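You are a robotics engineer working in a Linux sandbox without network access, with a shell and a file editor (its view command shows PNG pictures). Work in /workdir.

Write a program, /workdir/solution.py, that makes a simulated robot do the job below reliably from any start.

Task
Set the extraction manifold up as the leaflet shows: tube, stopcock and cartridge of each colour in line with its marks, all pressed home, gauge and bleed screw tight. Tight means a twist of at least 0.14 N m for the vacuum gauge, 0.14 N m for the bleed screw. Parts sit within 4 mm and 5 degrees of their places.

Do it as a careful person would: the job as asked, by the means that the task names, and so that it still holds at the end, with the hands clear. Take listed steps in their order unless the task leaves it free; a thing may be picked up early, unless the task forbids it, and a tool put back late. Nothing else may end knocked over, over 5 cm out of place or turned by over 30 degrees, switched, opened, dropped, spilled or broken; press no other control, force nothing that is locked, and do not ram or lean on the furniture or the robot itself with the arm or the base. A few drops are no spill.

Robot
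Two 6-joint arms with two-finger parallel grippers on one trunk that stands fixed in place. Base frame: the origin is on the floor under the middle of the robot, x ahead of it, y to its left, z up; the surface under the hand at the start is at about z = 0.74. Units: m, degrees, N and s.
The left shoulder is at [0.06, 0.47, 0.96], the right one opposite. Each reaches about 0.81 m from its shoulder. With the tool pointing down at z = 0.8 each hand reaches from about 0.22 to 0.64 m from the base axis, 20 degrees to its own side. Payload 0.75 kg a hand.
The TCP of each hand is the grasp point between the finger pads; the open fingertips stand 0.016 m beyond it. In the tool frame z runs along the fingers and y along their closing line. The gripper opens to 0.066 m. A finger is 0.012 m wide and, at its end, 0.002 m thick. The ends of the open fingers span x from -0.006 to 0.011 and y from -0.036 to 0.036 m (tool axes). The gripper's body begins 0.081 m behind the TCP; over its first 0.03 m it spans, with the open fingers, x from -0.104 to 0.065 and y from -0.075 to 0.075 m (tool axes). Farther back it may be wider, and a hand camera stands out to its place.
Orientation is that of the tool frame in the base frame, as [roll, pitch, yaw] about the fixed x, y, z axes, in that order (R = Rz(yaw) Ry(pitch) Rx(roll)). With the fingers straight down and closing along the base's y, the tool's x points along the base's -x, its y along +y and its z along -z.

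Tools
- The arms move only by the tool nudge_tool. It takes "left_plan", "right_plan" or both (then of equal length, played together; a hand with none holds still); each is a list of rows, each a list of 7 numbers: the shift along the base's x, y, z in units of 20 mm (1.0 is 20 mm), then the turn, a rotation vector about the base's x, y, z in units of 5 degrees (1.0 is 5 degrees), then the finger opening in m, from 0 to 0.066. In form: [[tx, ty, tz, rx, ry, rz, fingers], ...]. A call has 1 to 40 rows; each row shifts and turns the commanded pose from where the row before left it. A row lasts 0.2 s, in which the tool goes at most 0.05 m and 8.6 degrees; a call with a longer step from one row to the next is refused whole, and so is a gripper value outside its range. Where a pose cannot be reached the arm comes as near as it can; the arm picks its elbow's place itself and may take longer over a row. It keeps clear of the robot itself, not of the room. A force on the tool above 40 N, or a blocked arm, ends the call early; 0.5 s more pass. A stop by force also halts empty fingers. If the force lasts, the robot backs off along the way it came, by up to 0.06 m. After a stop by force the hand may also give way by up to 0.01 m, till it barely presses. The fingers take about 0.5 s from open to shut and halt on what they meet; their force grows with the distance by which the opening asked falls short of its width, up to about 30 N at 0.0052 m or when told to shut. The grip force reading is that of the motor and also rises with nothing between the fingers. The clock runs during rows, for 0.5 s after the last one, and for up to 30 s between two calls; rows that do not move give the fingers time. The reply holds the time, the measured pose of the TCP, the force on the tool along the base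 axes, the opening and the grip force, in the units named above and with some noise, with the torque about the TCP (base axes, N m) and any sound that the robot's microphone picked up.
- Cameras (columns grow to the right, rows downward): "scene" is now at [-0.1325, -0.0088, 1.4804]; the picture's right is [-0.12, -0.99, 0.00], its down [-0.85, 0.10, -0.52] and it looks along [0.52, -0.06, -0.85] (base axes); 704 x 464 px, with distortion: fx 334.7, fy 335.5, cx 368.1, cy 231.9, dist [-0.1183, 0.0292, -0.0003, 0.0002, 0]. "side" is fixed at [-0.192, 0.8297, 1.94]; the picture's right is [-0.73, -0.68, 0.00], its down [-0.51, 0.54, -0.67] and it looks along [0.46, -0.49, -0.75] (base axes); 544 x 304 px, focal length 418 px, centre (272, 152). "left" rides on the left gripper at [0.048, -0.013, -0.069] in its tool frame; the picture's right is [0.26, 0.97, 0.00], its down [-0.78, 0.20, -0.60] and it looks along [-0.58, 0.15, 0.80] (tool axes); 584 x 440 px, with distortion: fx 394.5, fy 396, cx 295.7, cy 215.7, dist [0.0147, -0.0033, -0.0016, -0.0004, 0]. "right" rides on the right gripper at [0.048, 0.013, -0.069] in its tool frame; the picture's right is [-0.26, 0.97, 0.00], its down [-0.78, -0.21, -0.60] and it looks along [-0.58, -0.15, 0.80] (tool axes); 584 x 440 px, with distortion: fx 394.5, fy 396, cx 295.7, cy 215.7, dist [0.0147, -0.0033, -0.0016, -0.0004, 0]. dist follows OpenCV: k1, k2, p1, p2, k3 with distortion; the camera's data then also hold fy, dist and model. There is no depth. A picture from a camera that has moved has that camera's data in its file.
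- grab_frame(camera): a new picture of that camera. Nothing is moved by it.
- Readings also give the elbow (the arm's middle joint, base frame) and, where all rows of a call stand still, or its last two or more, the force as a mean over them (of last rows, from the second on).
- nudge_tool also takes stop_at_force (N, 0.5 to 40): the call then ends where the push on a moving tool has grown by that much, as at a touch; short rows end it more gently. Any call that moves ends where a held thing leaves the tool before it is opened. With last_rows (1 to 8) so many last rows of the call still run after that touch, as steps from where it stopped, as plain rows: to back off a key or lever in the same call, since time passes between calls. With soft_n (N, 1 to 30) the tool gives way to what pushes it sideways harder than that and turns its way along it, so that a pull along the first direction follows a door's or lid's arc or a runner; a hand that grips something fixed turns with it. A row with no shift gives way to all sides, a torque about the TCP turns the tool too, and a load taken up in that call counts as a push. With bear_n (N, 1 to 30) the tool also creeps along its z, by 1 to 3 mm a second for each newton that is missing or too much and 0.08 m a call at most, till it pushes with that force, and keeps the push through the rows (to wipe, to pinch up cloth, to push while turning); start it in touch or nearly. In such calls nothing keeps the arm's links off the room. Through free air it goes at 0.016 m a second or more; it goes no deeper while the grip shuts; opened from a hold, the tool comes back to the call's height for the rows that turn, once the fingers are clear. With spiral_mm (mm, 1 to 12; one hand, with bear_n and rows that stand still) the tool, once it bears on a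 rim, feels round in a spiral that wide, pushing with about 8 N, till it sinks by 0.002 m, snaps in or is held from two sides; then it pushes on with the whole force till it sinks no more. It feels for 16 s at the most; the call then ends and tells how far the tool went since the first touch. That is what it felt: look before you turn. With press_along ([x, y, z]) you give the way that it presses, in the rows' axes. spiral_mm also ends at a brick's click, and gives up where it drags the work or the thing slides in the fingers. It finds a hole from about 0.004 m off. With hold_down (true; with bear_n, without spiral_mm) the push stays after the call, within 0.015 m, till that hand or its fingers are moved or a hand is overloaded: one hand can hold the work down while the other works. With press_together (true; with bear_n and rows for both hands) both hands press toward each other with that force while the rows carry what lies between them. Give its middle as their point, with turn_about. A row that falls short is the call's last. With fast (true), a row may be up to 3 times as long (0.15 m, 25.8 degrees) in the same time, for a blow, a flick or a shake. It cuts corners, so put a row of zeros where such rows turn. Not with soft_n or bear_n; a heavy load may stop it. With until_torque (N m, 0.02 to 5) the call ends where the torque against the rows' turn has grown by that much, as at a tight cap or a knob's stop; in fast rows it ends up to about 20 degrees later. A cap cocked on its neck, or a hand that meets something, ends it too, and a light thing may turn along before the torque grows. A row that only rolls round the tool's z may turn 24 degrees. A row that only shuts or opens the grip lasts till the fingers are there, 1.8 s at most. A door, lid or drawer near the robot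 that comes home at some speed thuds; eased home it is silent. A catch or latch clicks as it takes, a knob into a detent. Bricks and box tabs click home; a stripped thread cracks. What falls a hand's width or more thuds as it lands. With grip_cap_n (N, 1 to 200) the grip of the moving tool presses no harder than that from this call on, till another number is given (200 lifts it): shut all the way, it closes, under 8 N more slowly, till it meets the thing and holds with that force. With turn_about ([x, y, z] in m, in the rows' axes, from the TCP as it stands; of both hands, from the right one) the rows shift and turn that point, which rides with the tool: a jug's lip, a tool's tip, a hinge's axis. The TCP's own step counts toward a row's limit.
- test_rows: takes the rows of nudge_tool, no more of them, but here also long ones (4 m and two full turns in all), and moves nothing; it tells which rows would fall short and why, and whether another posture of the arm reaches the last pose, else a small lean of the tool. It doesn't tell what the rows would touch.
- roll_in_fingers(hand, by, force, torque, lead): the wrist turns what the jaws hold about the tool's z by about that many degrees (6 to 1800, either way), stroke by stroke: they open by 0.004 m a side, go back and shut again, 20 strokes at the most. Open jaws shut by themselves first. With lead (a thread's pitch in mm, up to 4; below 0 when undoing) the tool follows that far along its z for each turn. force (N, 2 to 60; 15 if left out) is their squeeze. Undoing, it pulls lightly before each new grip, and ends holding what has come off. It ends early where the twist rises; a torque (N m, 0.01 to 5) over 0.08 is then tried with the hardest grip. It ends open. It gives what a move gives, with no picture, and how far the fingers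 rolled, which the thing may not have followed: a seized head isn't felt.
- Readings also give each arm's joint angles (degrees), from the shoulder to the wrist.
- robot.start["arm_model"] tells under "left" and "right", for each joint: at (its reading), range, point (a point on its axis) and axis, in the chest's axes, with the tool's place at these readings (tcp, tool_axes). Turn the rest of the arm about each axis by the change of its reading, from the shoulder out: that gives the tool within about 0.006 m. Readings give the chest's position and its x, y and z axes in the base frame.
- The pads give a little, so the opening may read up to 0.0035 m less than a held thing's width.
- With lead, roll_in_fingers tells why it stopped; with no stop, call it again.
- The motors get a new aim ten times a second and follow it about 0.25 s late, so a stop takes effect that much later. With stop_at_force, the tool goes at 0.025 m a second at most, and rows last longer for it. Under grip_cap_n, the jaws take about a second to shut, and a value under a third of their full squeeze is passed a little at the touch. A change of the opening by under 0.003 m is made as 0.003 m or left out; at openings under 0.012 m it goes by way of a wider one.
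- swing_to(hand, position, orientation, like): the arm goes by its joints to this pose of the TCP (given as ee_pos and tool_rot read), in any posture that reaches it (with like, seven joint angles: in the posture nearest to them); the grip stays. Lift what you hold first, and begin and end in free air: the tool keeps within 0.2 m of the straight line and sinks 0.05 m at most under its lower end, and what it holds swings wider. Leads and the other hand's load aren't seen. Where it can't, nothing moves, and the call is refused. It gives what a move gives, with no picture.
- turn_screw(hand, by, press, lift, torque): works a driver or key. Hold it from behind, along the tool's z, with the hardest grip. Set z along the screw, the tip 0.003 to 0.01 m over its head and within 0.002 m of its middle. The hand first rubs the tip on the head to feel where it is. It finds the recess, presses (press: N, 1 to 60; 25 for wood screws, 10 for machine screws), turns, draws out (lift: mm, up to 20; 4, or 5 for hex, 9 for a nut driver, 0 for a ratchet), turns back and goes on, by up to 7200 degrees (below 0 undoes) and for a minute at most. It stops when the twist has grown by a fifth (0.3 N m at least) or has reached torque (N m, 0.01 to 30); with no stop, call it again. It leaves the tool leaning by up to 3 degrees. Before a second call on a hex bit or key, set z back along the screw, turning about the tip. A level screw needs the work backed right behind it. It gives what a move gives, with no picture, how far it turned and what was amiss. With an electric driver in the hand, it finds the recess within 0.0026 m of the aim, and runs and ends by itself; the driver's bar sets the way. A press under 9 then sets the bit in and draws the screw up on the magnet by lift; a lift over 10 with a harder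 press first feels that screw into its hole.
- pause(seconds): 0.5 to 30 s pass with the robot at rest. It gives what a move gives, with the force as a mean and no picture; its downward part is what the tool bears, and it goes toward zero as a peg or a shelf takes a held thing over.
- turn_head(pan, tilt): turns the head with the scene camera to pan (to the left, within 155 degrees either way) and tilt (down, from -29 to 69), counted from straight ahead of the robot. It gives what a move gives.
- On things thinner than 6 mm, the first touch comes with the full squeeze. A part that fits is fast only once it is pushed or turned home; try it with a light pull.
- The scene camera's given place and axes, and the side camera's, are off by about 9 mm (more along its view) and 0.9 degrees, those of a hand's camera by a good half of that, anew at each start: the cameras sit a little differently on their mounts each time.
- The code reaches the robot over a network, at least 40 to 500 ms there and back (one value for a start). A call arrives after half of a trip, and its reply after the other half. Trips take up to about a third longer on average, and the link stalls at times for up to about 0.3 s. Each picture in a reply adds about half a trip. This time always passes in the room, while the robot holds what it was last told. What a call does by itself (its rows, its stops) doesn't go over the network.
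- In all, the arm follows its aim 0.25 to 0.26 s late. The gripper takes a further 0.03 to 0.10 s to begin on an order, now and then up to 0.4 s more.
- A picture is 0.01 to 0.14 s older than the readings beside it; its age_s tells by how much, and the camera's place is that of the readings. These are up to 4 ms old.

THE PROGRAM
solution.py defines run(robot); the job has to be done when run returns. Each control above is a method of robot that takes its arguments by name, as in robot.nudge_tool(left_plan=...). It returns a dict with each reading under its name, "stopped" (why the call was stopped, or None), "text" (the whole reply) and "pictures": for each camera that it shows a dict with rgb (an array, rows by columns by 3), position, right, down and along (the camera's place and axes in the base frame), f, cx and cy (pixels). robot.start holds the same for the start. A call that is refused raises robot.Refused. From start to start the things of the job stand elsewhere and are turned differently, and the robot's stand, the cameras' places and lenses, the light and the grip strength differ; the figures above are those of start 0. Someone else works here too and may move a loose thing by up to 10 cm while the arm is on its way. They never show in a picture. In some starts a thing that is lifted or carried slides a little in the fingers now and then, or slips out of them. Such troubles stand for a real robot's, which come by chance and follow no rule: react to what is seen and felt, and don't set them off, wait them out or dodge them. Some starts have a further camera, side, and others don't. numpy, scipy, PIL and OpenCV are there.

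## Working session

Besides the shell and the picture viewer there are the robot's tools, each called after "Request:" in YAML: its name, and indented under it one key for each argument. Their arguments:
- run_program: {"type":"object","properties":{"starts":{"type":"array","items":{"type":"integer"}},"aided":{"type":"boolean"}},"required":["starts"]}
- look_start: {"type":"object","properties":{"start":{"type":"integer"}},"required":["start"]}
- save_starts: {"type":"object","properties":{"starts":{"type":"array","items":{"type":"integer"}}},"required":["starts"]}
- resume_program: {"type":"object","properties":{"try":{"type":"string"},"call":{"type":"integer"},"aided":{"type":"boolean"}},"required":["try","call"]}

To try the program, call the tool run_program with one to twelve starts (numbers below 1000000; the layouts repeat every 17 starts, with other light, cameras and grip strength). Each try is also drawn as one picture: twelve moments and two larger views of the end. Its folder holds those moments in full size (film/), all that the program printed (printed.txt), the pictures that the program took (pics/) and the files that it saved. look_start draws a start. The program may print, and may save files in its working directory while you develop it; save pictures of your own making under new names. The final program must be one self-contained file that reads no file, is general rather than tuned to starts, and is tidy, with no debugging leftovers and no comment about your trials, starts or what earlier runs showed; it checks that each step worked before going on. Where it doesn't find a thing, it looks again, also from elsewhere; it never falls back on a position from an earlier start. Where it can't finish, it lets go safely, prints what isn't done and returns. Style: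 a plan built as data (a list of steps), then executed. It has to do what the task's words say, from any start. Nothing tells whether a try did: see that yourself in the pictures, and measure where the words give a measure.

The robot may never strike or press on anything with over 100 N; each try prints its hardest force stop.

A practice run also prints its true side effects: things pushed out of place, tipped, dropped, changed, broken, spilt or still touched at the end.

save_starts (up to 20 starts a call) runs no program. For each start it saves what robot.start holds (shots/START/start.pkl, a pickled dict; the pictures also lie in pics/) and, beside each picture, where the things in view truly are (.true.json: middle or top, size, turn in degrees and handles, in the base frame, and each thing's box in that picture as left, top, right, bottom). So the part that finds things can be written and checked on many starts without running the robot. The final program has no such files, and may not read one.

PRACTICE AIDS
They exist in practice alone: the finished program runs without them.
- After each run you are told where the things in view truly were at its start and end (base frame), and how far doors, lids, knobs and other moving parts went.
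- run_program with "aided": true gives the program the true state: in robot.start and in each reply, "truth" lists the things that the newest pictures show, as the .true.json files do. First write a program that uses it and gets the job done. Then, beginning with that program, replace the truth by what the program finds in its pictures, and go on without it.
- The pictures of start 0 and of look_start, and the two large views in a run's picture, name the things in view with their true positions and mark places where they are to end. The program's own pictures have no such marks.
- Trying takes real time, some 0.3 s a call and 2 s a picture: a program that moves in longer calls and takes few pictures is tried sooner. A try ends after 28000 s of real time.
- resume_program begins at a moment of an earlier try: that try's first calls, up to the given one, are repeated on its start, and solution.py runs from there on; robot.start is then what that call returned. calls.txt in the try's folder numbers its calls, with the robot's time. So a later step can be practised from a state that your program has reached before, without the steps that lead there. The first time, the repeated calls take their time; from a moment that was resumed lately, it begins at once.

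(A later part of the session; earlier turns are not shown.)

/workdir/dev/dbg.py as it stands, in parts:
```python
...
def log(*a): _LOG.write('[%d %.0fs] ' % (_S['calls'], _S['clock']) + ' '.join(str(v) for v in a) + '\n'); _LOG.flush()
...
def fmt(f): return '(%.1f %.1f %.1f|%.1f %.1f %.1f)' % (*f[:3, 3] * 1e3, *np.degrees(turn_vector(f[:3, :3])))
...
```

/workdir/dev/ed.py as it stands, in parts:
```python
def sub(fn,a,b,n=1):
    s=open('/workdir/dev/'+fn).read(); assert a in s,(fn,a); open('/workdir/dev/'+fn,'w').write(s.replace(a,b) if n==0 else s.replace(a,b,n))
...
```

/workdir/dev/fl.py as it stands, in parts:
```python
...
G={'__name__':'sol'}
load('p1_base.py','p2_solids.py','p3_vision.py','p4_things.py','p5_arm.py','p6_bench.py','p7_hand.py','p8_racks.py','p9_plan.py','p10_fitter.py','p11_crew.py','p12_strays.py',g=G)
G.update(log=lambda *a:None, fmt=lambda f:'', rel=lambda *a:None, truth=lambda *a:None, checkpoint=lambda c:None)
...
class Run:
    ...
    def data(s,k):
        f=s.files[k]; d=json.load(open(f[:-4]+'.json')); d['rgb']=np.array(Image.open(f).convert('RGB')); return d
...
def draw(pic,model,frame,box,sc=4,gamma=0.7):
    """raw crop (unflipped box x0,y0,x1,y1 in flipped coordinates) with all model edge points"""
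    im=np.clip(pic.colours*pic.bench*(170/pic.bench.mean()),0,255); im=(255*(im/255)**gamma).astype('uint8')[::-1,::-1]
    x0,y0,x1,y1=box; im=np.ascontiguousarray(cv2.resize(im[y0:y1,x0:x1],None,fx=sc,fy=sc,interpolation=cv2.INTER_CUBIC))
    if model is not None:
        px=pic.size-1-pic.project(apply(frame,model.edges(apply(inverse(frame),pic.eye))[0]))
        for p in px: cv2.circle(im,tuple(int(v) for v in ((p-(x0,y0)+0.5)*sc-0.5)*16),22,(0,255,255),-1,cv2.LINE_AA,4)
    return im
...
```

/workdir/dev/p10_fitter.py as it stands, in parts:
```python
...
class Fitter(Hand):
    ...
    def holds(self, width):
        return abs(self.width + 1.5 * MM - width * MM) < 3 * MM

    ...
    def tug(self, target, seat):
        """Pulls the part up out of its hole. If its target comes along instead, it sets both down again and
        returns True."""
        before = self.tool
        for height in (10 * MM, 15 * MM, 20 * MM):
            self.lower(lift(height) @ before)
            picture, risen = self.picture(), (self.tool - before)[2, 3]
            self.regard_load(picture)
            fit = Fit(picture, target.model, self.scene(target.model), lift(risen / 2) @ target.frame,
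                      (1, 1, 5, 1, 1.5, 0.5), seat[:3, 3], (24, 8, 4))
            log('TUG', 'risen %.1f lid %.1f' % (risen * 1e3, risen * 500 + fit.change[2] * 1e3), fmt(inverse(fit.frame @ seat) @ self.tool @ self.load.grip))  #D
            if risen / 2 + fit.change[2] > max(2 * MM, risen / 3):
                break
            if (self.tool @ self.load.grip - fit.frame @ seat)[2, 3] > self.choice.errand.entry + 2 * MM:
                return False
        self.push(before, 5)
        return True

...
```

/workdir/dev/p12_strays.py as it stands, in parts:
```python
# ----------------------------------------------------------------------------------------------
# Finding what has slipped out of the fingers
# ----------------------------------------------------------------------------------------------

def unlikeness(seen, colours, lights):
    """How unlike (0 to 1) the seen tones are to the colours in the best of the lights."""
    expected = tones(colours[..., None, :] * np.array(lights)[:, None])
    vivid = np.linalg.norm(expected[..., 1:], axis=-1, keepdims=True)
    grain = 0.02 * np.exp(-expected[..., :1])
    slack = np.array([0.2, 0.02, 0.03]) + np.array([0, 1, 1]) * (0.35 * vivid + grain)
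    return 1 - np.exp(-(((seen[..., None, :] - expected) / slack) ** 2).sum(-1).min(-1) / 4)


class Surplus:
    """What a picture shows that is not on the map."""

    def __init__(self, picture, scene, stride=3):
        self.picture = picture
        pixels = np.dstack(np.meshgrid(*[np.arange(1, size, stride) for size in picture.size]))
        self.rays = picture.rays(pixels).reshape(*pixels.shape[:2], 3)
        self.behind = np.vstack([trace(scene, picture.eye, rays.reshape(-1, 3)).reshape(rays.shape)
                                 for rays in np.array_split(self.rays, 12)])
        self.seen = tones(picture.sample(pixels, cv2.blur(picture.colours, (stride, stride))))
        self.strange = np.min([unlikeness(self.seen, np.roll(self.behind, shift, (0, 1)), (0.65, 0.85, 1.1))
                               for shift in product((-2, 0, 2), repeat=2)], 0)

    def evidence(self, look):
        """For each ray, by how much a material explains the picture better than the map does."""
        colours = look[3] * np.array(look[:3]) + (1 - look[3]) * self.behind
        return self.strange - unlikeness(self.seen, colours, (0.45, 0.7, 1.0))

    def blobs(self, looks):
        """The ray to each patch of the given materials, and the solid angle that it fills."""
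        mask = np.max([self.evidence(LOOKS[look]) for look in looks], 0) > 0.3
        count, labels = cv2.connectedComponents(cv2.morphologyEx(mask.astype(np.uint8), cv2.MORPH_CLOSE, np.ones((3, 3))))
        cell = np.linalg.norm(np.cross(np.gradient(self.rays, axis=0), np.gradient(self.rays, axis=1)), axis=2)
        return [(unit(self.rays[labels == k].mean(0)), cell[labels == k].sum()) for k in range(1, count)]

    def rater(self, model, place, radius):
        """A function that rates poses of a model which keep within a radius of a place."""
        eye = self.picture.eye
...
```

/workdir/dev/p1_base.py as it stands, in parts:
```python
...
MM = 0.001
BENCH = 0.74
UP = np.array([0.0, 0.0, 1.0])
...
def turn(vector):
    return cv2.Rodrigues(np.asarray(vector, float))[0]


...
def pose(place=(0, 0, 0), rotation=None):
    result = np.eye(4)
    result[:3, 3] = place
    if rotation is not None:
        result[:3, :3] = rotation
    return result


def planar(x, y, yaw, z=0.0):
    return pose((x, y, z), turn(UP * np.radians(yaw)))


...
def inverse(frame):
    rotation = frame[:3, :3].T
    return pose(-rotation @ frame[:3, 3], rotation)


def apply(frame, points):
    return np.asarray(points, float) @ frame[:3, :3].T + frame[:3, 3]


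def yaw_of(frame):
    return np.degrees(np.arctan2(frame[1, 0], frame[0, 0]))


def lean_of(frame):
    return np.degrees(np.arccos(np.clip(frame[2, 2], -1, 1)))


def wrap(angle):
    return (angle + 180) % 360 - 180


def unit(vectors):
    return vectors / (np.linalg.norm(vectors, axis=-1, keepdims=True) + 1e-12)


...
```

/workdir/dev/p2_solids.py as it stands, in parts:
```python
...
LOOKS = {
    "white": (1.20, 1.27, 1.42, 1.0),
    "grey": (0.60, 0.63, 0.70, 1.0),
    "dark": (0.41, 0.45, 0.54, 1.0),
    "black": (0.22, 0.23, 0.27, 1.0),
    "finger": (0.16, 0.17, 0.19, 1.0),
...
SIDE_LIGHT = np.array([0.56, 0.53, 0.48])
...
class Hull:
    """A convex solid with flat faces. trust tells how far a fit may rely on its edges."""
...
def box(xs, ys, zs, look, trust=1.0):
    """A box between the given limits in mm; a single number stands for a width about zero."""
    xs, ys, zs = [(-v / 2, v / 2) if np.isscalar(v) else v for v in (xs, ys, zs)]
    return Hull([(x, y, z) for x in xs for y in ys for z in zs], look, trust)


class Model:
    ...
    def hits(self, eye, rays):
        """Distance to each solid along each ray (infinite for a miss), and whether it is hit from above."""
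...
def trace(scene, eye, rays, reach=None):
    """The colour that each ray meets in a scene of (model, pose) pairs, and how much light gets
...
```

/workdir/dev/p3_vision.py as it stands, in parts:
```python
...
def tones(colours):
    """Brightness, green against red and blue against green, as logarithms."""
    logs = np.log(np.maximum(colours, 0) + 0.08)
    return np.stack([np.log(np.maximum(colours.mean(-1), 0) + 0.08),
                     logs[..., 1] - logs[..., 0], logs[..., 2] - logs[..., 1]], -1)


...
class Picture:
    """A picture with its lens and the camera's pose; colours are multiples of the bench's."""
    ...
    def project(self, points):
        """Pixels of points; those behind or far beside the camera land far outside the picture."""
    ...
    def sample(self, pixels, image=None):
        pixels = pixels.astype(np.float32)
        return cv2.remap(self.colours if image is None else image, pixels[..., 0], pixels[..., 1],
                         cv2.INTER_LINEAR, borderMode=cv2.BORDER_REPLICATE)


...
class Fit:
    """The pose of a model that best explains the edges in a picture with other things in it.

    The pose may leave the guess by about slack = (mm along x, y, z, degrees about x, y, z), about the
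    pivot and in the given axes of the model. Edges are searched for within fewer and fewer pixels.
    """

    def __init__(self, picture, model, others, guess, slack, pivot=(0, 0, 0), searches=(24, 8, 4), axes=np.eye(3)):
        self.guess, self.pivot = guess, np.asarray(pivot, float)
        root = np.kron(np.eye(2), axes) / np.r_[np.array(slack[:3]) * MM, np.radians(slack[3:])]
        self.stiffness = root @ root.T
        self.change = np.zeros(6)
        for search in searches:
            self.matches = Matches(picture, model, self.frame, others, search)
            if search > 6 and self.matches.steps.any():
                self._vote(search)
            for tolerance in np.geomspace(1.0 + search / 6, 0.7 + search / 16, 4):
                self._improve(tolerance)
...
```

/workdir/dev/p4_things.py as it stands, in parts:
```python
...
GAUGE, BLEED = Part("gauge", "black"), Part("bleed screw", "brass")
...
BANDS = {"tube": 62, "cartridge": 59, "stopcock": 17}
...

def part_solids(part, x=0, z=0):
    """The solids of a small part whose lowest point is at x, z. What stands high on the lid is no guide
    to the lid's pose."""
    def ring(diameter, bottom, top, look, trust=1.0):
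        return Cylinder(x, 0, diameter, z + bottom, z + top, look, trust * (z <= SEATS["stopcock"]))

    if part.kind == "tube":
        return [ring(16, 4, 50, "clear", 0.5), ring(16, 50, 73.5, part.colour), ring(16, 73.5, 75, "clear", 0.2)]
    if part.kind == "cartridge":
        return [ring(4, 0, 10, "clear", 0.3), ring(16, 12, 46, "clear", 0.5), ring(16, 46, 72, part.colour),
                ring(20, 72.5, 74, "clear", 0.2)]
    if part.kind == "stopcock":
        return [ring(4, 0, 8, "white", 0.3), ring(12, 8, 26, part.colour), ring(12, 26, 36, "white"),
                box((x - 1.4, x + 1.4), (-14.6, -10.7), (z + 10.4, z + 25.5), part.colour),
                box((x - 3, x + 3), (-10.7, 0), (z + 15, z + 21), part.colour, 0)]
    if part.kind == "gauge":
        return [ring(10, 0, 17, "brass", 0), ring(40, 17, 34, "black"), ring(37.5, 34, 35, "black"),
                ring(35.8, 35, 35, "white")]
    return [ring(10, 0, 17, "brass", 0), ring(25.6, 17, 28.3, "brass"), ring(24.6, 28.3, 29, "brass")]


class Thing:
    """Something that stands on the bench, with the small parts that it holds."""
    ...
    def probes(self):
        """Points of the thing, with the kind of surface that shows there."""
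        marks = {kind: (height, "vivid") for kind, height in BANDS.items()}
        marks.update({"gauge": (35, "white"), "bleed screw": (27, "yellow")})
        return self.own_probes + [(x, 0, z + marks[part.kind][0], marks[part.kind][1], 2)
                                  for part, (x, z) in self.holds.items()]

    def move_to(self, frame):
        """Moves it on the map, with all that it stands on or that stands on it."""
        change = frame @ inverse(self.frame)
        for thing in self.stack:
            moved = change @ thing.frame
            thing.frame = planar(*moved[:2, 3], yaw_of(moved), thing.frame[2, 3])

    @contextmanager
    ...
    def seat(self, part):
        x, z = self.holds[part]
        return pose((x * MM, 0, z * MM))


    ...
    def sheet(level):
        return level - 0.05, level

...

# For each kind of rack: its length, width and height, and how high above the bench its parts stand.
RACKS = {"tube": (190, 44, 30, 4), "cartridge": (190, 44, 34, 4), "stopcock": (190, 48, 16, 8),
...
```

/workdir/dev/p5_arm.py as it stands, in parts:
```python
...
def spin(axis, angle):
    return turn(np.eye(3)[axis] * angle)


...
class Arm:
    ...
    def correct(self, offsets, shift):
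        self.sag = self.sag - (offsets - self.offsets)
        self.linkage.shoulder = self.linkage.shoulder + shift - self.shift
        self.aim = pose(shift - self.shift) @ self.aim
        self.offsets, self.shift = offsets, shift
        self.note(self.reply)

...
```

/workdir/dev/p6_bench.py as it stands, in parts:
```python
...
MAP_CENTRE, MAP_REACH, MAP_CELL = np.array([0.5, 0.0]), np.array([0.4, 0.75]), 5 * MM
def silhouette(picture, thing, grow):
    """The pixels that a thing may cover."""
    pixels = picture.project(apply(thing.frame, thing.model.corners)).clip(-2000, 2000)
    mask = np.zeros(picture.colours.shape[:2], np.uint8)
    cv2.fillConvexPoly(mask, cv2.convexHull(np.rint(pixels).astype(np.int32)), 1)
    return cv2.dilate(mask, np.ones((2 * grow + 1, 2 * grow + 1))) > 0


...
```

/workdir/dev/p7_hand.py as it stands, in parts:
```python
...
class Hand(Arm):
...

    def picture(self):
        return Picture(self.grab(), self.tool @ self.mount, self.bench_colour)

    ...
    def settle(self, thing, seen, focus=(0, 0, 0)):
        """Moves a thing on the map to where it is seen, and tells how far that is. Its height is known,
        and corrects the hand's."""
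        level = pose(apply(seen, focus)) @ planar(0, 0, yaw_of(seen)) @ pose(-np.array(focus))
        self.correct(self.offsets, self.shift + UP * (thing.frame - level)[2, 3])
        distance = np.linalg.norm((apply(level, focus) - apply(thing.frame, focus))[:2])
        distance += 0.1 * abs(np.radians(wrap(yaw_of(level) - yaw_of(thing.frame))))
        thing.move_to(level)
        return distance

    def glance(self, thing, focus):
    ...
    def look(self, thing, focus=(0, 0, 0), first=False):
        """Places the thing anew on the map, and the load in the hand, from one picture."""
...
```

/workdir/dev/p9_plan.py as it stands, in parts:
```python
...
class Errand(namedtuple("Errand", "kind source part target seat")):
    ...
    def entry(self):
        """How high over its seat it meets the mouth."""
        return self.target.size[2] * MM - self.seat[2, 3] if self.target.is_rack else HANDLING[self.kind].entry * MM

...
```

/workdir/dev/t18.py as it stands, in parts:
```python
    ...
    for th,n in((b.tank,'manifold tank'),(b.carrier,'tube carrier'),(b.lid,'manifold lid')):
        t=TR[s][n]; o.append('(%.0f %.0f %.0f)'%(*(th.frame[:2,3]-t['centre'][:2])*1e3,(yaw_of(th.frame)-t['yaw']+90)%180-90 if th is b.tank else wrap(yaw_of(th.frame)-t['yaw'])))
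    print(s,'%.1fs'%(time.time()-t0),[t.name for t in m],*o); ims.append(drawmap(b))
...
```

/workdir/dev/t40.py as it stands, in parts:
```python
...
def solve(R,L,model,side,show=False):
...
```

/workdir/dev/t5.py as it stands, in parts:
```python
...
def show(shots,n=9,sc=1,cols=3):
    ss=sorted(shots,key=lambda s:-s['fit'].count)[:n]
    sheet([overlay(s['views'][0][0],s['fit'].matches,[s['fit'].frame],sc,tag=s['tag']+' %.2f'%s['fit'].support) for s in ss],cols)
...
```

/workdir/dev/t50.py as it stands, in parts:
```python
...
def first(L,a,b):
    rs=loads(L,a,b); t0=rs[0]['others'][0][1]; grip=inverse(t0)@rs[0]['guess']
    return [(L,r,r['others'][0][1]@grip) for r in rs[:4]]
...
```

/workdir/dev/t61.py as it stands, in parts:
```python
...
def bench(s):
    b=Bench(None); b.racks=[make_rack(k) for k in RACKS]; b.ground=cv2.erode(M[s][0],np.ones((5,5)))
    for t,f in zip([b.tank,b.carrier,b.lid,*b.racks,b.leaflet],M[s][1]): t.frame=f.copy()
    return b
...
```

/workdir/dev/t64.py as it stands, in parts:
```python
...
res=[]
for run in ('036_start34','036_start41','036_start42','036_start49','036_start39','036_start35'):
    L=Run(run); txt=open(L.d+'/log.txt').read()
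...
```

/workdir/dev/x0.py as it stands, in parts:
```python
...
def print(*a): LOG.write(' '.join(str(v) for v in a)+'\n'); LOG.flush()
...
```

View /tmp/a.png

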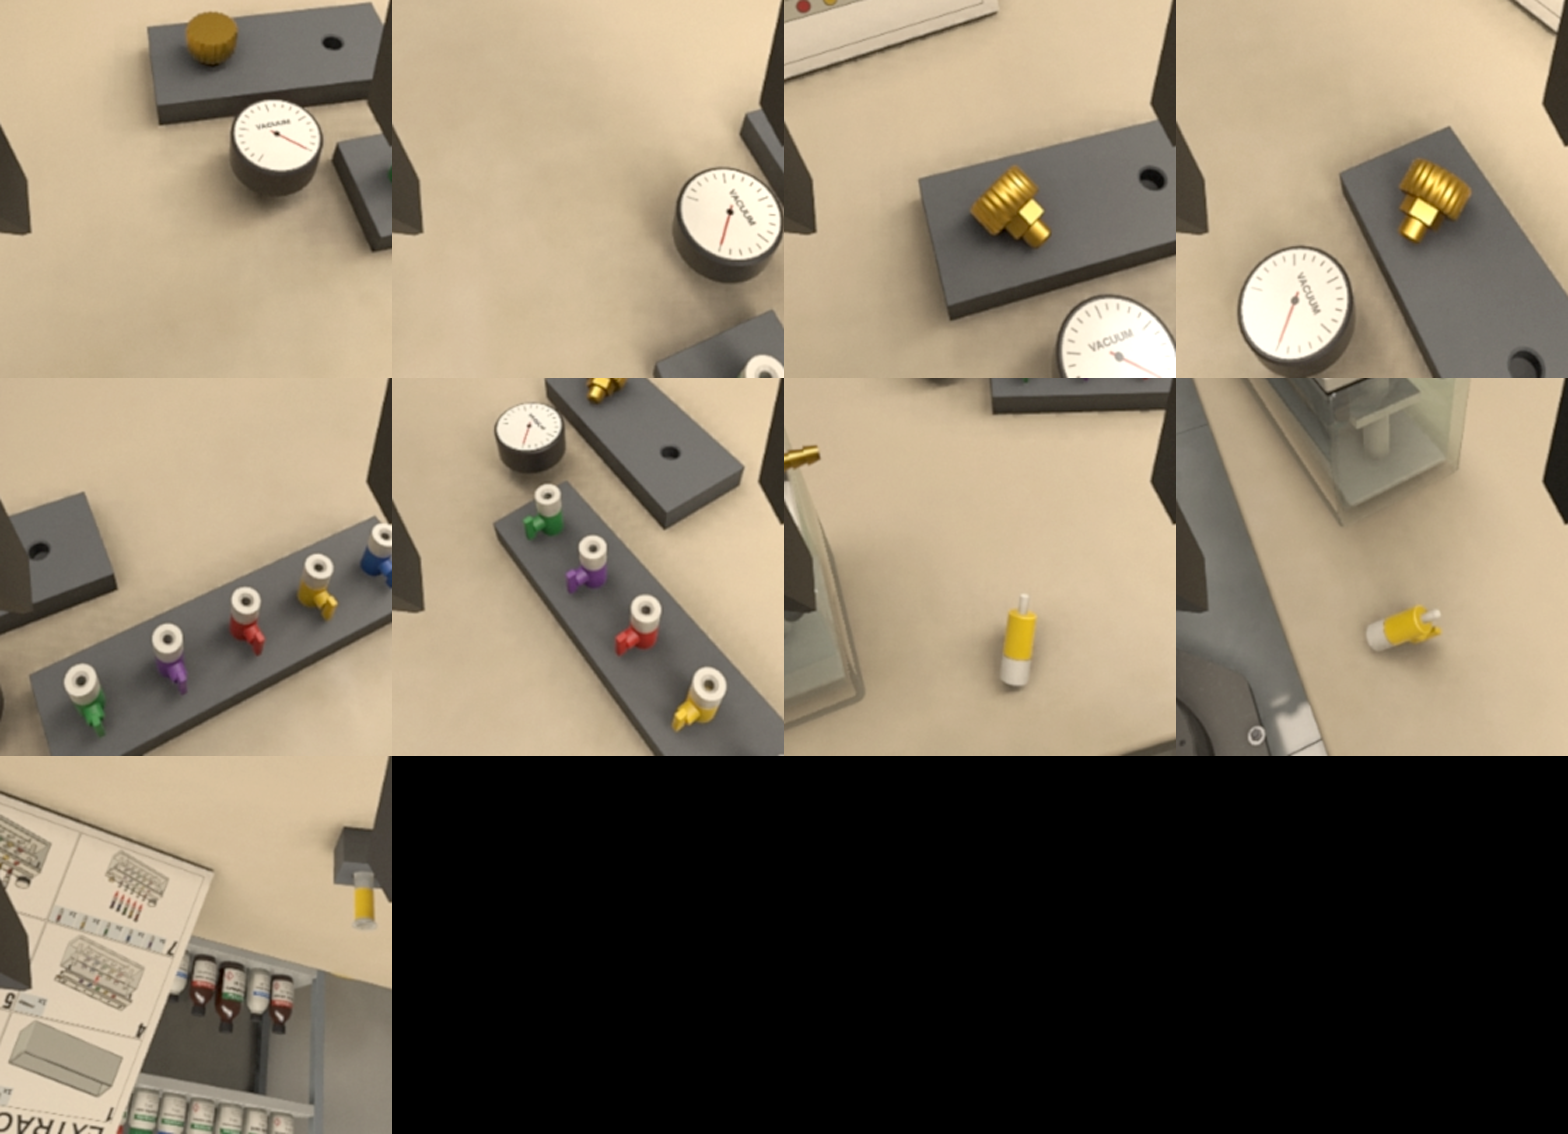

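```bash
cd /workdir/dev; mkdir -p bak10; cp p*.py dbg.py drun.py bak10/; cat > /tmp/e.py <<'E'
from ed import *
sub('p3_vision.py','''    pivot and in the given axes of the model. Edges are searched for within fewer and fewer pixels.
    """

    def __init__(self, picture, model, others, guess, slack, pivot=(0, 0, 0), searches=(24, 8, 4), axes=np.eye(3)):
        self.guess, self.pivot = guess, np.asarray(pivot, float)
''','''    pivot and in the room's axes or in given ones of the model. Edges are searched for within fewer and
    fewer pixels.
    """

    def __init__(self, picture, model, others, guess, slack, pivot=(0, 0, 0), searches=(24, 8, 4), axes=None):
        self.guess, self.pivot = guess, np.asarray(pivot, float)
        axes = guess[:3, :3].T if axes is None else axes
''')
sub('p10_fitter.py','(1, 1, 5, 1, 1.5, 0.5)','(1, 1, 5, 1.3, 1.3, 0.5)')
sub('p4_things.py','''def part_solids(part, x=0, z=0):''','''def seat_at(x, z, yaw=0):
    return planar(x * MM, 0, yaw, z * MM)


def part_solids(part, x=0, z=0, yaw=0):''')
sub('p4_things.py','''        return [ring(4, 0, 8, "white", 0.3), ring(12, 8, 26, part.colour), ring(12, 26, 36, "white"),
                box((x - 1.4, x + 1.4), (-14.6, -10.7), (z + 10.4, z + 25.5), part.colour),
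                box((x - 3, x + 3), (-10.7, 0), (z + 15, z + 21), part.colour, 0)]
    if part.kind == "gauge":
        return [ring(10, 0, 17, "brass", 0), ring(40, 17, 34, "black"), ring(37.5, 34, 35, "black"),
                ring(35.8, 35, 35, "white")]
    return [ring(10, 0, 17, "brass", 0), ring(25.6, 17, 28.3, "brass"), ring(24.6, 28.3, 29, "brass")]
''','''        handle = [box(2.8, (-14.6, -10.7), (10.4, 25.5), part.colour), box(6, (-10.7, 0), (15, 21), part.colour, 0)]
        return [ring(4, 0, 8, "white", 0.3), ring(12, 8, 26, part.colour), ring(12, 26, 36, "white"),
                *[Hull(apply(seat_at(x, z, yaw), s.corners) / MM, s.look, s.trust) for s in handle]]
    stem = [ring(8, 0, 8, "brass", 0), ring(13, 8, 17, "brass", 0)]
    if part.kind == "gauge":
        return stem + [ring(40, 17, 34, "black"), ring(37.5, 34, 35, "black"), ring(35.8, 35, 35, "white")]
    return stem + [ring(25.6, 17, 28.3, "brass"), ring(24.6, 28.3, 29, "brass")]
''')
sub('p4_things.py','for part, (x, z) in self.holds.items()]','for part, (x, z, *_) in self.holds.items()]')
sub('p4_things.py','''        """Moves it on the map, with all that it stands on or that stands on it."""
        change = frame @ inverse(self.frame)
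        for thing in self.stack:
            moved = change @ thing.frame
            thing.frame = planar(*moved[:2, 3], yaw_of(moved), thing.frame[2, 3])
''','''        """Shifts and turns it on the map, with all that it stands on or that stands on it."""
        change = frame @ inverse(self.frame)
        for thing in self.stack:
            x, y, _ = apply(change, thing.frame[:3, 3])
            thing.frame = planar(x, y, yaw_of(change), thing.frame[2, 3]) @ pose(rotation=thing.frame[:3, :3])
''')
sub('p4_things.py','''        x, z = self.holds[part]
        return pose((x * MM, 0, z * MM))
''','''        return seat_at(*self.holds[part])
''')
sub('p7_hand.py','''        level = pose(apply(seen, focus)) @ planar(0, 0, yaw_of(seen)) @ pose(-np.array(focus))
        self.correct(self.offsets, self.shift + UP * (thing.frame - level)[2, 3])
        distance = np.linalg.norm((apply(level, focus) - apply(thing.frame, focus))[:2])
        distance += 0.1 * abs(np.radians(wrap(yaw_of(level) - yaw_of(thing.frame))))
        thing.move_to(level)
        return distance
''','''        was, now, swing = apply(thing.frame, focus), apply(seen, focus), yaw_of(seen @ inverse(thing.frame))
        self.correct(self.offsets, self.shift + UP * (was - now)[2])
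        thing.move_to(planar(*now[:2], swing, was[2]) @ pose(-was) @ thing.frame)
        return np.linalg.norm((now - was)[:2]) + 0.1 * abs(np.radians(swing))
''')
open('p12_strays.py','w').write('''# ----------------------------------------------------------------------------------------------
# Finding a stray: a thing that has slipped out of the fingers and lies anyhow
# ----------------------------------------------------------------------------------------------

def unlikeness(seen, colours, lights):
    """How unlike (0 to 1) the seen tones are to the colours in the best of the lights."""
    expected = tones(colours[..., None, :] * np.array(lights)[:, None])
    vivid = np.linalg.norm(expected[..., 1:], axis=-1, keepdims=True)
    grain = 0.02 * np.exp(-expected[..., :1])
    slack = np.array([0.2, 0.02, 0.03]) + np.array([0, 1, 1]) * (0.35 * vivid + grain)
    return 1 - np.exp(-(((seen[..., None, :] - expected) / slack) ** 2).sum(-1).min(-1) / 4)


class Surplus:
    """What a hand camera's picture shows that is not on the map."""

    def __init__(self, picture, scene, bench, stride=3):
        self.picture, self.scene = picture, scene
        pixels = np.dstack(np.meshgrid(*[np.arange(1, size, stride) for size in picture.size]))
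        self.rays = picture.rays(pixels).reshape(*pixels.shape[:2], 3)
        self.behind = np.vstack([trace(scene, picture.eye, rays.reshape(-1, 3)).reshape(rays.shape)
                                 for rays in np.array_split(self.rays, 12)])
        self.seen = tones(picture.sample(pixels, cv2.blur(picture.colours, (stride, stride))))
        self.strange = np.min([unlikeness(self.seen, np.roll(self.behind, shift, (0, 1)), (0.65, 0.85, 1.1))
                               for shift in product((-2, 0, 2), repeat=2)], 0)
        self.mapped = bench.well_inside(self.point(self.rays, BENCH)) | (self.behind < 0.7).all(2) | (self.behind[..., 2] > 1.1)
        hidden = np.isclose(self.behind, LOOKS["finger"][:3], atol=0.11).all(2) & ~np.isclose(self.behind, SIDE_LIGHT * LOOKS["dark"][:3]).all(2)
        hidden |= silhouette(picture, bench.leaflet, 9)[1::stride, 1::stride]
        self.shown = ~cv2.dilate(hidden.astype(np.uint8), np.ones((3, 3))).astype(bool)

    def point(self, rays, height):
        """Where rays come down to a height."""
        return self.picture.eye + rays * (height - self.picture.eye[2]) / np.minimum(rays[..., 2:], -0.1)

    def evidence(self, look):
        """For each ray, by how much a material explains the picture better than the map does. Beyond
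        the edge of the bench only vivid materials tell."""
        colours = look[3] * np.array(look[:3]) + (1 - look[3]) * self.behind
        telling = self.shown & (self.mapped | (np.ptp(look[:3]) > 0.4))
        return telling * (self.strange - unlikeness(self.seen, colours, (0.45, 0.7, 1.0, 1.3)))

    def blobs(self, colour):
        """The ray to each patch of a colour, and the solid angle that it fills; the largest first."""
        looks = ("black", "white") if colour == "black" else (colour,)
        mask = (np.max([self.evidence(LOOKS[look]) for look in looks], 0) > 0.3).astype(np.uint8)
        count, labels = cv2.connectedComponents(cv2.morphologyEx(mask, cv2.MORPH_CLOSE, np.ones((3, 3))))
        cells = np.linalg.norm(np.cross(*np.gradient(self.rays, axis=(0, 1))), axis=2)
        blobs = [(unit(self.rays[labels == k].mean(0)), cells[labels == k].sum()) for k in range(1, count)]
        return sorted([blob for blob in blobs if blob[1] > 4e-4], key=lambda blob: -blob[1])[:6]

    def rater(self, model, place, radius):
        """A function that rates poses of a model which keep within a radius of a place."""
        eye = self.picture.eye
        near = np.linalg.norm(np.cross(self.rays, place - eye), axis=2) < radius
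        thin = int(np.sqrt(near.sum() / 900)) + 1
        near &= (np.indices(near.shape) % thin == 0).all(0)
        rays, gains = self.rays[near], np.array([self.evidence(look)[near] for look in model.looks])

        def rate(frame):
            distances = model.hits(apply(inverse(frame), eye), rays @ frame[:3, :3])[0]
            return (gains[distances.argmin(1), np.arange(len(rays))] * np.isfinite(distances.min(1))).mean()

        return rate


def patches(views, colour):
    """The places at which two views both show a patch of a colour, the largest first."""
    found, eyes = [], np.array([view.picture.eye for view in views])[..., None]
    for blobs in product(*[view.blobs(colour) for view in views]):
        across = np.array([np.eye(3) - np.outer(ray, ray) for ray, _ in blobs])
        place = np.linalg.solve(across.sum(0), (across @ eyes).sum(0))
        width = min(np.sqrt(angle) * np.linalg.norm(place - eye) for (_, angle), eye in zip(blobs, eyes))
        if np.linalg.norm(across[0] @ (place - eyes[0])) < 2.5 * MM + 0.2 * width and -0.01 < place[2, 0] - BENCH < 0.24:
            found.append((width, place[:, 0]))
    return [place for _, place in sorted(found, key=lambda entry: -entry[0])]


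def lowest(model, frame):
    return apply(frame, model.corners)[:, 2].min()


def part_guesses(views, model, mark, place):
    """Rated poses of a part, with its mark near a place, that best explain what the views show."""
    radius = np.linalg.norm(model.corners - mark, axis=1).max()
    raters, random = [view.rater(model, place, radius + 0.01) for view in views], np.random.default_rng(0)

    def rated(frame):
        placed = frame @ pose(-mark)
        return sum(rate(placed) for rate in raters) - 5 * max(BENCH - 4 * MM - lowest(model, placed), 0), frame

    drawn = [rated(pose(place, rotation)) for rotation in Rotation.random(700, random).as_matrix()]
    seeds = []
    for score, frame in sorted(drawn, key=lambda entry: -entry[0]):
        if len(seeds) < 5 and all(lean_of(inverse(seed) @ frame) > 35 for _, seed in seeds):
            seeds.append((score, frame))
    for best in seeds:
        for step in np.geomspace(5 * MM, 0.7 * MM, 160):
            shift, swing = random.normal(0, step, (2, 3)) * random.integers(0, 2, (2, 3))
            best = max(best, rated(best[1] @ pose(shift, turn(swing * (1, 1, 3) * 2 / radius))), key=lambda entry: entry[0])
        yield best[0], best[1] @ pose(-mark)


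def row_guesses(marks):
    """Poses of the carrier or the lid that put its row of marks, each paired with a place, at those places."""
    pairs = [(far[0] - near[0], near, here, there) for (near, here), (far, there) in product(marks, repeat=2)
             if far[0] > near[0] and abs(np.linalg.norm(there - here) - far[0] + near[0]) < 4 * MM]
    if pairs:
        _, mark, here, there = max(pairs, key=lambda pair: pair[0])
        x, y, z = unit(there - here)
        for roll in np.radians(np.arange(-105, 106, 15)):
            yield 0.0, pose(here, spin(2, np.arctan2(y, x)) @ spin(1, -np.arcsin(z)) @ spin(0, roll)) @ pose(-mark)


def make_out(stray, views):
    """The pose of a stray that two views agree on, if there is one."""
    model = stray.model
    marks = [(np.array(probe[:3]) * MM, place) for probe in stray.own_probes if probe[3] not in ("white", "dark")
             for place in patches(views, probe[3])[:2]]
    guesses = [guess for mark in marks for guess in part_guesses(views, model, *mark)] if stray.holds else row_guesses(marks)
    best, found = 0.0, None
    for rating, frame in guesses:
        supports = []
        for view, slack, searches in zip(views * 2, (3, 3, 1.5, 1.5), [(12, 6, 4)] * 2 + [(6, 4)] * 2):
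            fit = Fit(view.picture, model, view.scene, frame, [slack] * 3 + [2 * slack] * 3, marks[0][0], searches)
            frame = fit.frame
            supports.append(fit.support)
        score = np.mean(supports[2:]) + 4 * rating
        log('GUESS %.3f' % rating, np.round(supports, 2), fmt(frame), 'lean %.0f low %.1f' % (lean_of(frame), (lowest(model, frame) - BENCH) * 1e3))  #D
        if score > best and max(supports[2:]) > 0.45 and lowest(model, frame) > BENCH - 8 * MM:
            best, found = score, frame
    return found
''')
sub('p6_bench.py','''    def picture(self):
        return Picture(self.robot''','''    def well_inside(self, places):
        """Whether places are on the bench and some way from its edge."""
        cells = np.rint((places[..., :2] - MAP_CENTRE + MAP_REACH) / MAP_CELL).astype(int).clip(0, np.array(self.ground.shape) - 1)
        return cv2.erode(self.ground, np.ones((5, 5)), borderValue=0)[cells[..., 0], cells[..., 1]] > 0

    def picture(self):
        return Picture(self.robot''')
sub('p4_things.py','''# For each kind of rack:''','''def make_stray(part):
    """A small part on its own; its one probe is the middle of its colour."""
    stray = Thing(f"loose {part.kind}", (40, 40, 75), [], [(0, 0, {**BANDS, "gauge": 26, "bleed screw": 20}[part.kind], part.colour, 1)])
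    stray.holds = {part: (0, 0)}
    return stray


# For each kind of rack:''')
E
PYTHONPATH=. python /tmp/e.py
cat > t69.py <<'E'
from fl import *
ims=[]; V='-v' in sys.argv
if V: G['log']=lambda *a:print('      ',*a); G['fmt']=lambda f:'(%.0f %.0f %.0f)'%tuple(f[:3,3]*1e3)
for n,ck in [('040',('036_start34',78)),('041',('036_start41',266))]:
    R=Run(n); rs=[r for r in R.fits if r['n']==-1]; bench=Run(ck[0]).ck(ck[1]).bench
    for a,b in zip(rs[::2],rs[1::2]):
        part=a['part']; st=make_stray(part); model=st.model; looks=('black','white') if part==GAUGE else (part.colour,)
        t0=time.time(); S=[Surplus(Picture(R.data(r['k']+1),r['frame'],r['bench']),r['scene'],bench) for r in (a,b)]; t1=time.time()
        T=[(t['centre'],t['tilt']) for t in a['truth'] if part.colour in t['name'] and part.kind in t['name']]
        print(tuple(part),[[int(x[1]*0.26**2*1e6) for x in s.blobs(part.colour)] for s in S],'truth',T,patches(S,part.colour))
        fr=make_out(st,S)
        if fr is not None: print('    lean %.0f'%lean_of(fr),'low %.1f'%((lowest(model,fr)-BENCH)*1e3),'centre',apply(fr,UP*model.corners[:,2].max()/2),'t %.1f %.1f'%(t1-t0,time.time()-t1))
        row=[]
        for s in S:
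            c=s.picture.size-1-s.picture.project(apply(fr,UP*0.03) if fr is not None else a['at'][:3,3]*(1,1,0)+UP*BENCH); x,y=np.clip(c,(70,60),(514,380)).astype(int); box=(x-70,y-60,x+70,y+60)
            row.append(draw(s.picture,model if fr is not None else None,fr,box,sc=1.5,gamma=0.8))
            e=np.max([s.evidence(LOOKS[l]) for l in looks],0); im=np.dstack([s.strange*s.shown,e.clip(0,1),s.evidence(LOOKS['clear']).clip(0,1)])[::-1,::-1]
            row.append(cv2.resize((im*255).astype('uint8'),(238,180),interpolation=0))
        ims.append(np.hstack(row))
sheet(ims,2)
E
python t69.py -v
```

```text
('tube', 'purple') [[2471, 864, 538, 224, 54], [293]] truth [([0.357, 0.021, 0.819], 47)] [array([0.343, 0.033, 0.834]), array([0.306, 0.033, 0.927])]
       GUESS 0.036 [0.35 0.23 0.34 0.23] (338 68 784) lean 39 low 42.1
       GUESS 0.036 [0.51 0.44 0.47 0.44] (309 81 871) lean 123 low 82.8
       GUESS 0.028 [0.39 0.36 0.25 0.33] (339 -23 860) lean 115 low 81.7
       GUESS 0.027 [0.35 0.44 0.28 0.47] (333 98 847) lean 103 low 82.5
       GUESS 0.026 [0.28 0.45 0.32 0.44] (346 -28 831) lean 88 low 83.4
       GUESS 0.012 [0.04 0.51 0.02 0.54] (281 -2 970) lean 142 low 166.2
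       GUESS 0.015 [0.04 0.36 0.05 0.33] (313 54 873) lean 26 low 132.7
       GUESS 0.013 [0.07 0.45 0.03 0.42] (334 14 880) lean 42 low 138.0
       GUESS 0.004 [0.   0.28 0.   0.34] (249 37 947) lean 110 low 173.9
       GUESS 0.015 [0.15 0.46 0.1  0.35] (343 43 871) lean 43 low 128.4
    lean 123 low 82.8 centre [0.327 0.055 0.85 ] t 0.7 2.1
('tube', 'blue') [[1142, 898, 265, 250, 31], [797]] truth [([0.434, 0.139, 0.748], 90)] [array([0.418, 0.137, 0.744])]
       GUESS 0.143 [0.71 0.79 0.58 0.8 ] (462 151 755) lean 96 low -1.2
       GUESS 0.143 [0.73 0.8  0.58 0.82] (461 151 757) lean 97 low -0.8
       GUESS 0.112 [0.44 0.54 0.43 0.51] (459 156 781) lean 116 low 0.7
       GUESS 0.072 [0.7  0.71 0.51 0.71] (344 112 745) lean 84 low -2.1
       GUESS 0.138 [0.6  0.73 0.44 0.76] (460 152 765) lean 105 low -2.0
    lean 97 low -0.8 centre [0.426 0.14  0.752] t 0.6 1.0
('tube', 'green') [[167, 32], [1652, 192, 60, 58]] truth [([0.583, 0.133, 0.781], 0)] [array([0.575, 0.134, 0.791]), array([0.542, 0.153, 0.977])]
       GUESS 0.010 [0.26 0.53 0.25 0.55] (546 138 736) lean 32 low -4.8
       GUESS 0.011 [0.19 0.36 0.14 0.42] (601 130 856) lean 160 low 42.9
       GUESS 0.005 [0.29 0.26 0.33 0.31] (529 174 801) lean 100 low 41.3
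       GUESS 0.016 [0.51 0.37 0.05 0.41] (600 101 754) lean 50 low 10.9
       GUESS 0.017 [0.27 0.41 0.22 0.43] (586 164 743) lean 35 low 1.9
       GUESS 0.009 [0.16 0.21 0.23 0.23] (579 96 974) lean 81 low 226.6
       GUESS 0.005 [0.36 0.26 0.4  0.21] (554 208 1008) lean 121 low 222.7
       GUESS 0.009 [0.27 0.35 0.3  0.33] (588 109 964) lean 73 low 217.5
       GUESS 0.004 [0.23 0.14 0.27 0.17] (541 195 1020) lean 127 low 229.0
       GUESS 0.009 [0.21 0.54 0.2  0.52] (575 101 967) lean 75 low 220.7
    lean 32 low -4.8 centre [0.565 0.135 0.768] t 0.7 2.1
('tube', 'yellow') [[445], [423]] truth [([0.317, 0.083, 0.748], 90)] [array([0.309, 0.108, 0.752])]
       GUESS 0.046 [0.51 0.42 0.72 0.47] (306 170 751) lean 90 low 3.2
       GUESS 0.050 [0.78 0.64 0.78 0.53] (307 47 750) lean 91 low 0.7
       GUESS 0.040 [0.21 0.29 0.31 0.32] (292 53 778) lean 115 low -0.7
       GUESS 0.038 [0.26 0.28 0.15 0.25] (274 160 757) lean 98 low -1.2
       GUESS 0.034 [0.4  0.25 0.3  0.24] (355 69 746) lean 86 low -0.6
    lean 91 low 0.7 centre [0.308 0.084 0.75 ] t 0.7 1.0
('tube', 'red') [[179], [204, 81]] truth [([0.571, 0.17, 0.781], 0)] [array([0.563, 0.171, 0.792])]
       GUESS 0.015 [0.24 0.35 0.25 0.27] (563 124 841) lean 138 low 39.8
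       GUESS 0.019 [0.39 0.43 0.26 0.34] (567 128 834) lean 142 low 30.5
       GUESS 0.012 [0.42 0.46 0.32 0.43] (578 138 747) lean 45 low 3.8
       GUESS 0.014 [0.28 0.41 0.29 0.38] (564 139 851) lean 151 low 41.3
       GUESS 0.024 [0.71 0.65 0.69 0.71] (562 172 746) lean 0 low 10.1
    lean 0 low 10.1 centre [0.562 0.172 0.784] t 0.6 1.0
('gauge', 'black') [[1557, 35], [1752, 47]] truth [] [array([ 0.549, -0.235,  0.762]), array([ 0.597, -0.301,  0.757])]
       GUESS 0.489 [0.78 0.8  0.78 0.83] (549 -235 741) lean 2 low 1.0
       GUESS 0.488 [0.75 0.83 0.74 0.85] (549 -235 741) lean 2 low 0.4
       GUESS 0.475 [0.69 0.81 0.69 0.85] (549 -235 739) lean 1 low -1.5
       GUESS 0.481 [0.8  0.82 0.81 0.82] (549 -235 740) lean 2 low 0.1
       GUESS 0.490 [0.8  0.77 0.76 0.77] (549 -235 741) lean 2 low 0.5
       GUESS -0.080 [0. 0. 0. 0.] (616 -325 741) lean 49 low -3.2
       GUESS -0.066 [0.05 0.05 0.05 0.05] (640 -294 754) lean 63 low 4.3
       GUESS 0.001 [0. 0. 0. 0.] (570 -353 756) lean 73 low 2.7
       GUESS -0.040 [0. 0. 0. 0.] (629 -348 742) lean 46 low -0.7
       GUESS -0.036 [0.08 0.   0.08 0.  ] (601 -335 743) lean 51 low -2.0
    lean 2 low 1.0 centre [ 0.548 -0.235  0.759] t 0.7 2.0
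('bleed screw', 'brass') [[765], [748, 85]] truth [] [array([ 0.611, -0.237,  0.77 ])]
       GUESS 0.253 [0.38 0.5  0.5  0.44] (592 -242 772) lean 94 low 17.5
       GUESS 0.250 [0.24 0.4  0.29 0.4 ] (600 -242 755) lean 38 low 12.7
       GUESS 0.230 [0.24 0.32 0.29 0.37] (609 -238 790) lean 172 low 19.2
       GUESS 0.226 [0.22 0.33 0.28 0.33] (625 -220 762) lean 67 low 17.0
       GUESS 0.233 [0.19 0.26 0.15 0.32] (626 -248 768) lean 77 low 19.3
    lean 94 low 17.5 centre [ 0.606 -0.238  0.771] t 0.7 0.9
('stopcock', 'red') [[143, 42], [175]] truth [([0.5, -0.349, 0.766], 0)] [array([ 0.495, -0.353,  0.76 ])]
       GUESS 0.147 [0.79 0.86 0.82 0.86] (500 -354 748) lean 0 low 8.0
       GUESS 0.118 [0.56 0.45 0.53 0.45] (488 -350 749) lean 26 low 8.6
       GUESS 0.063 [0.46 0.58 0.38 0.59] (509 -355 771) lean 126 low 4.2
       GUESS 0.123 [0.46 0.59 0.47 0.47] (489 -352 751) lean 21 low 9.9
       GUESS 0.123 [0.59 0.74 0.42 0.75] (495 -356 745) lean 13 low 4.9
    lean 0 low 8.0 centre [ 0.5   -0.354  0.766] t 0.7 2.0
('stopcock', 'yellow') [[285, 188], [316]] truth [([0.357, -0.224, 0.753], 132)] [array([ 0.352, -0.227,  0.755])]
       GUESS 0.140 [0.71 0.77 0.74 0.84] (362 -232 768) lean 134 low -1.2
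       GUESS 0.131 [0.63 0.45 0.65 0.43] (366 -232 760) lean 105 low 4.2
       GUESS 0.120 [0.55 0.36 0.49 0.3 ] (335 -220 756) lean 87 low 2.0
       GUESS 0.117 [0.43 0.55 0.27 0.5 ] (333 -225 750) lean 82 low 5.2
       GUESS 0.131 [0.76 0.35 0.76 0.33] (366 -233 757) lean 103 low 2.8
    lean 134 low -1.2 centre [ 0.351 -0.226  0.756] t 0.7 1.6
```

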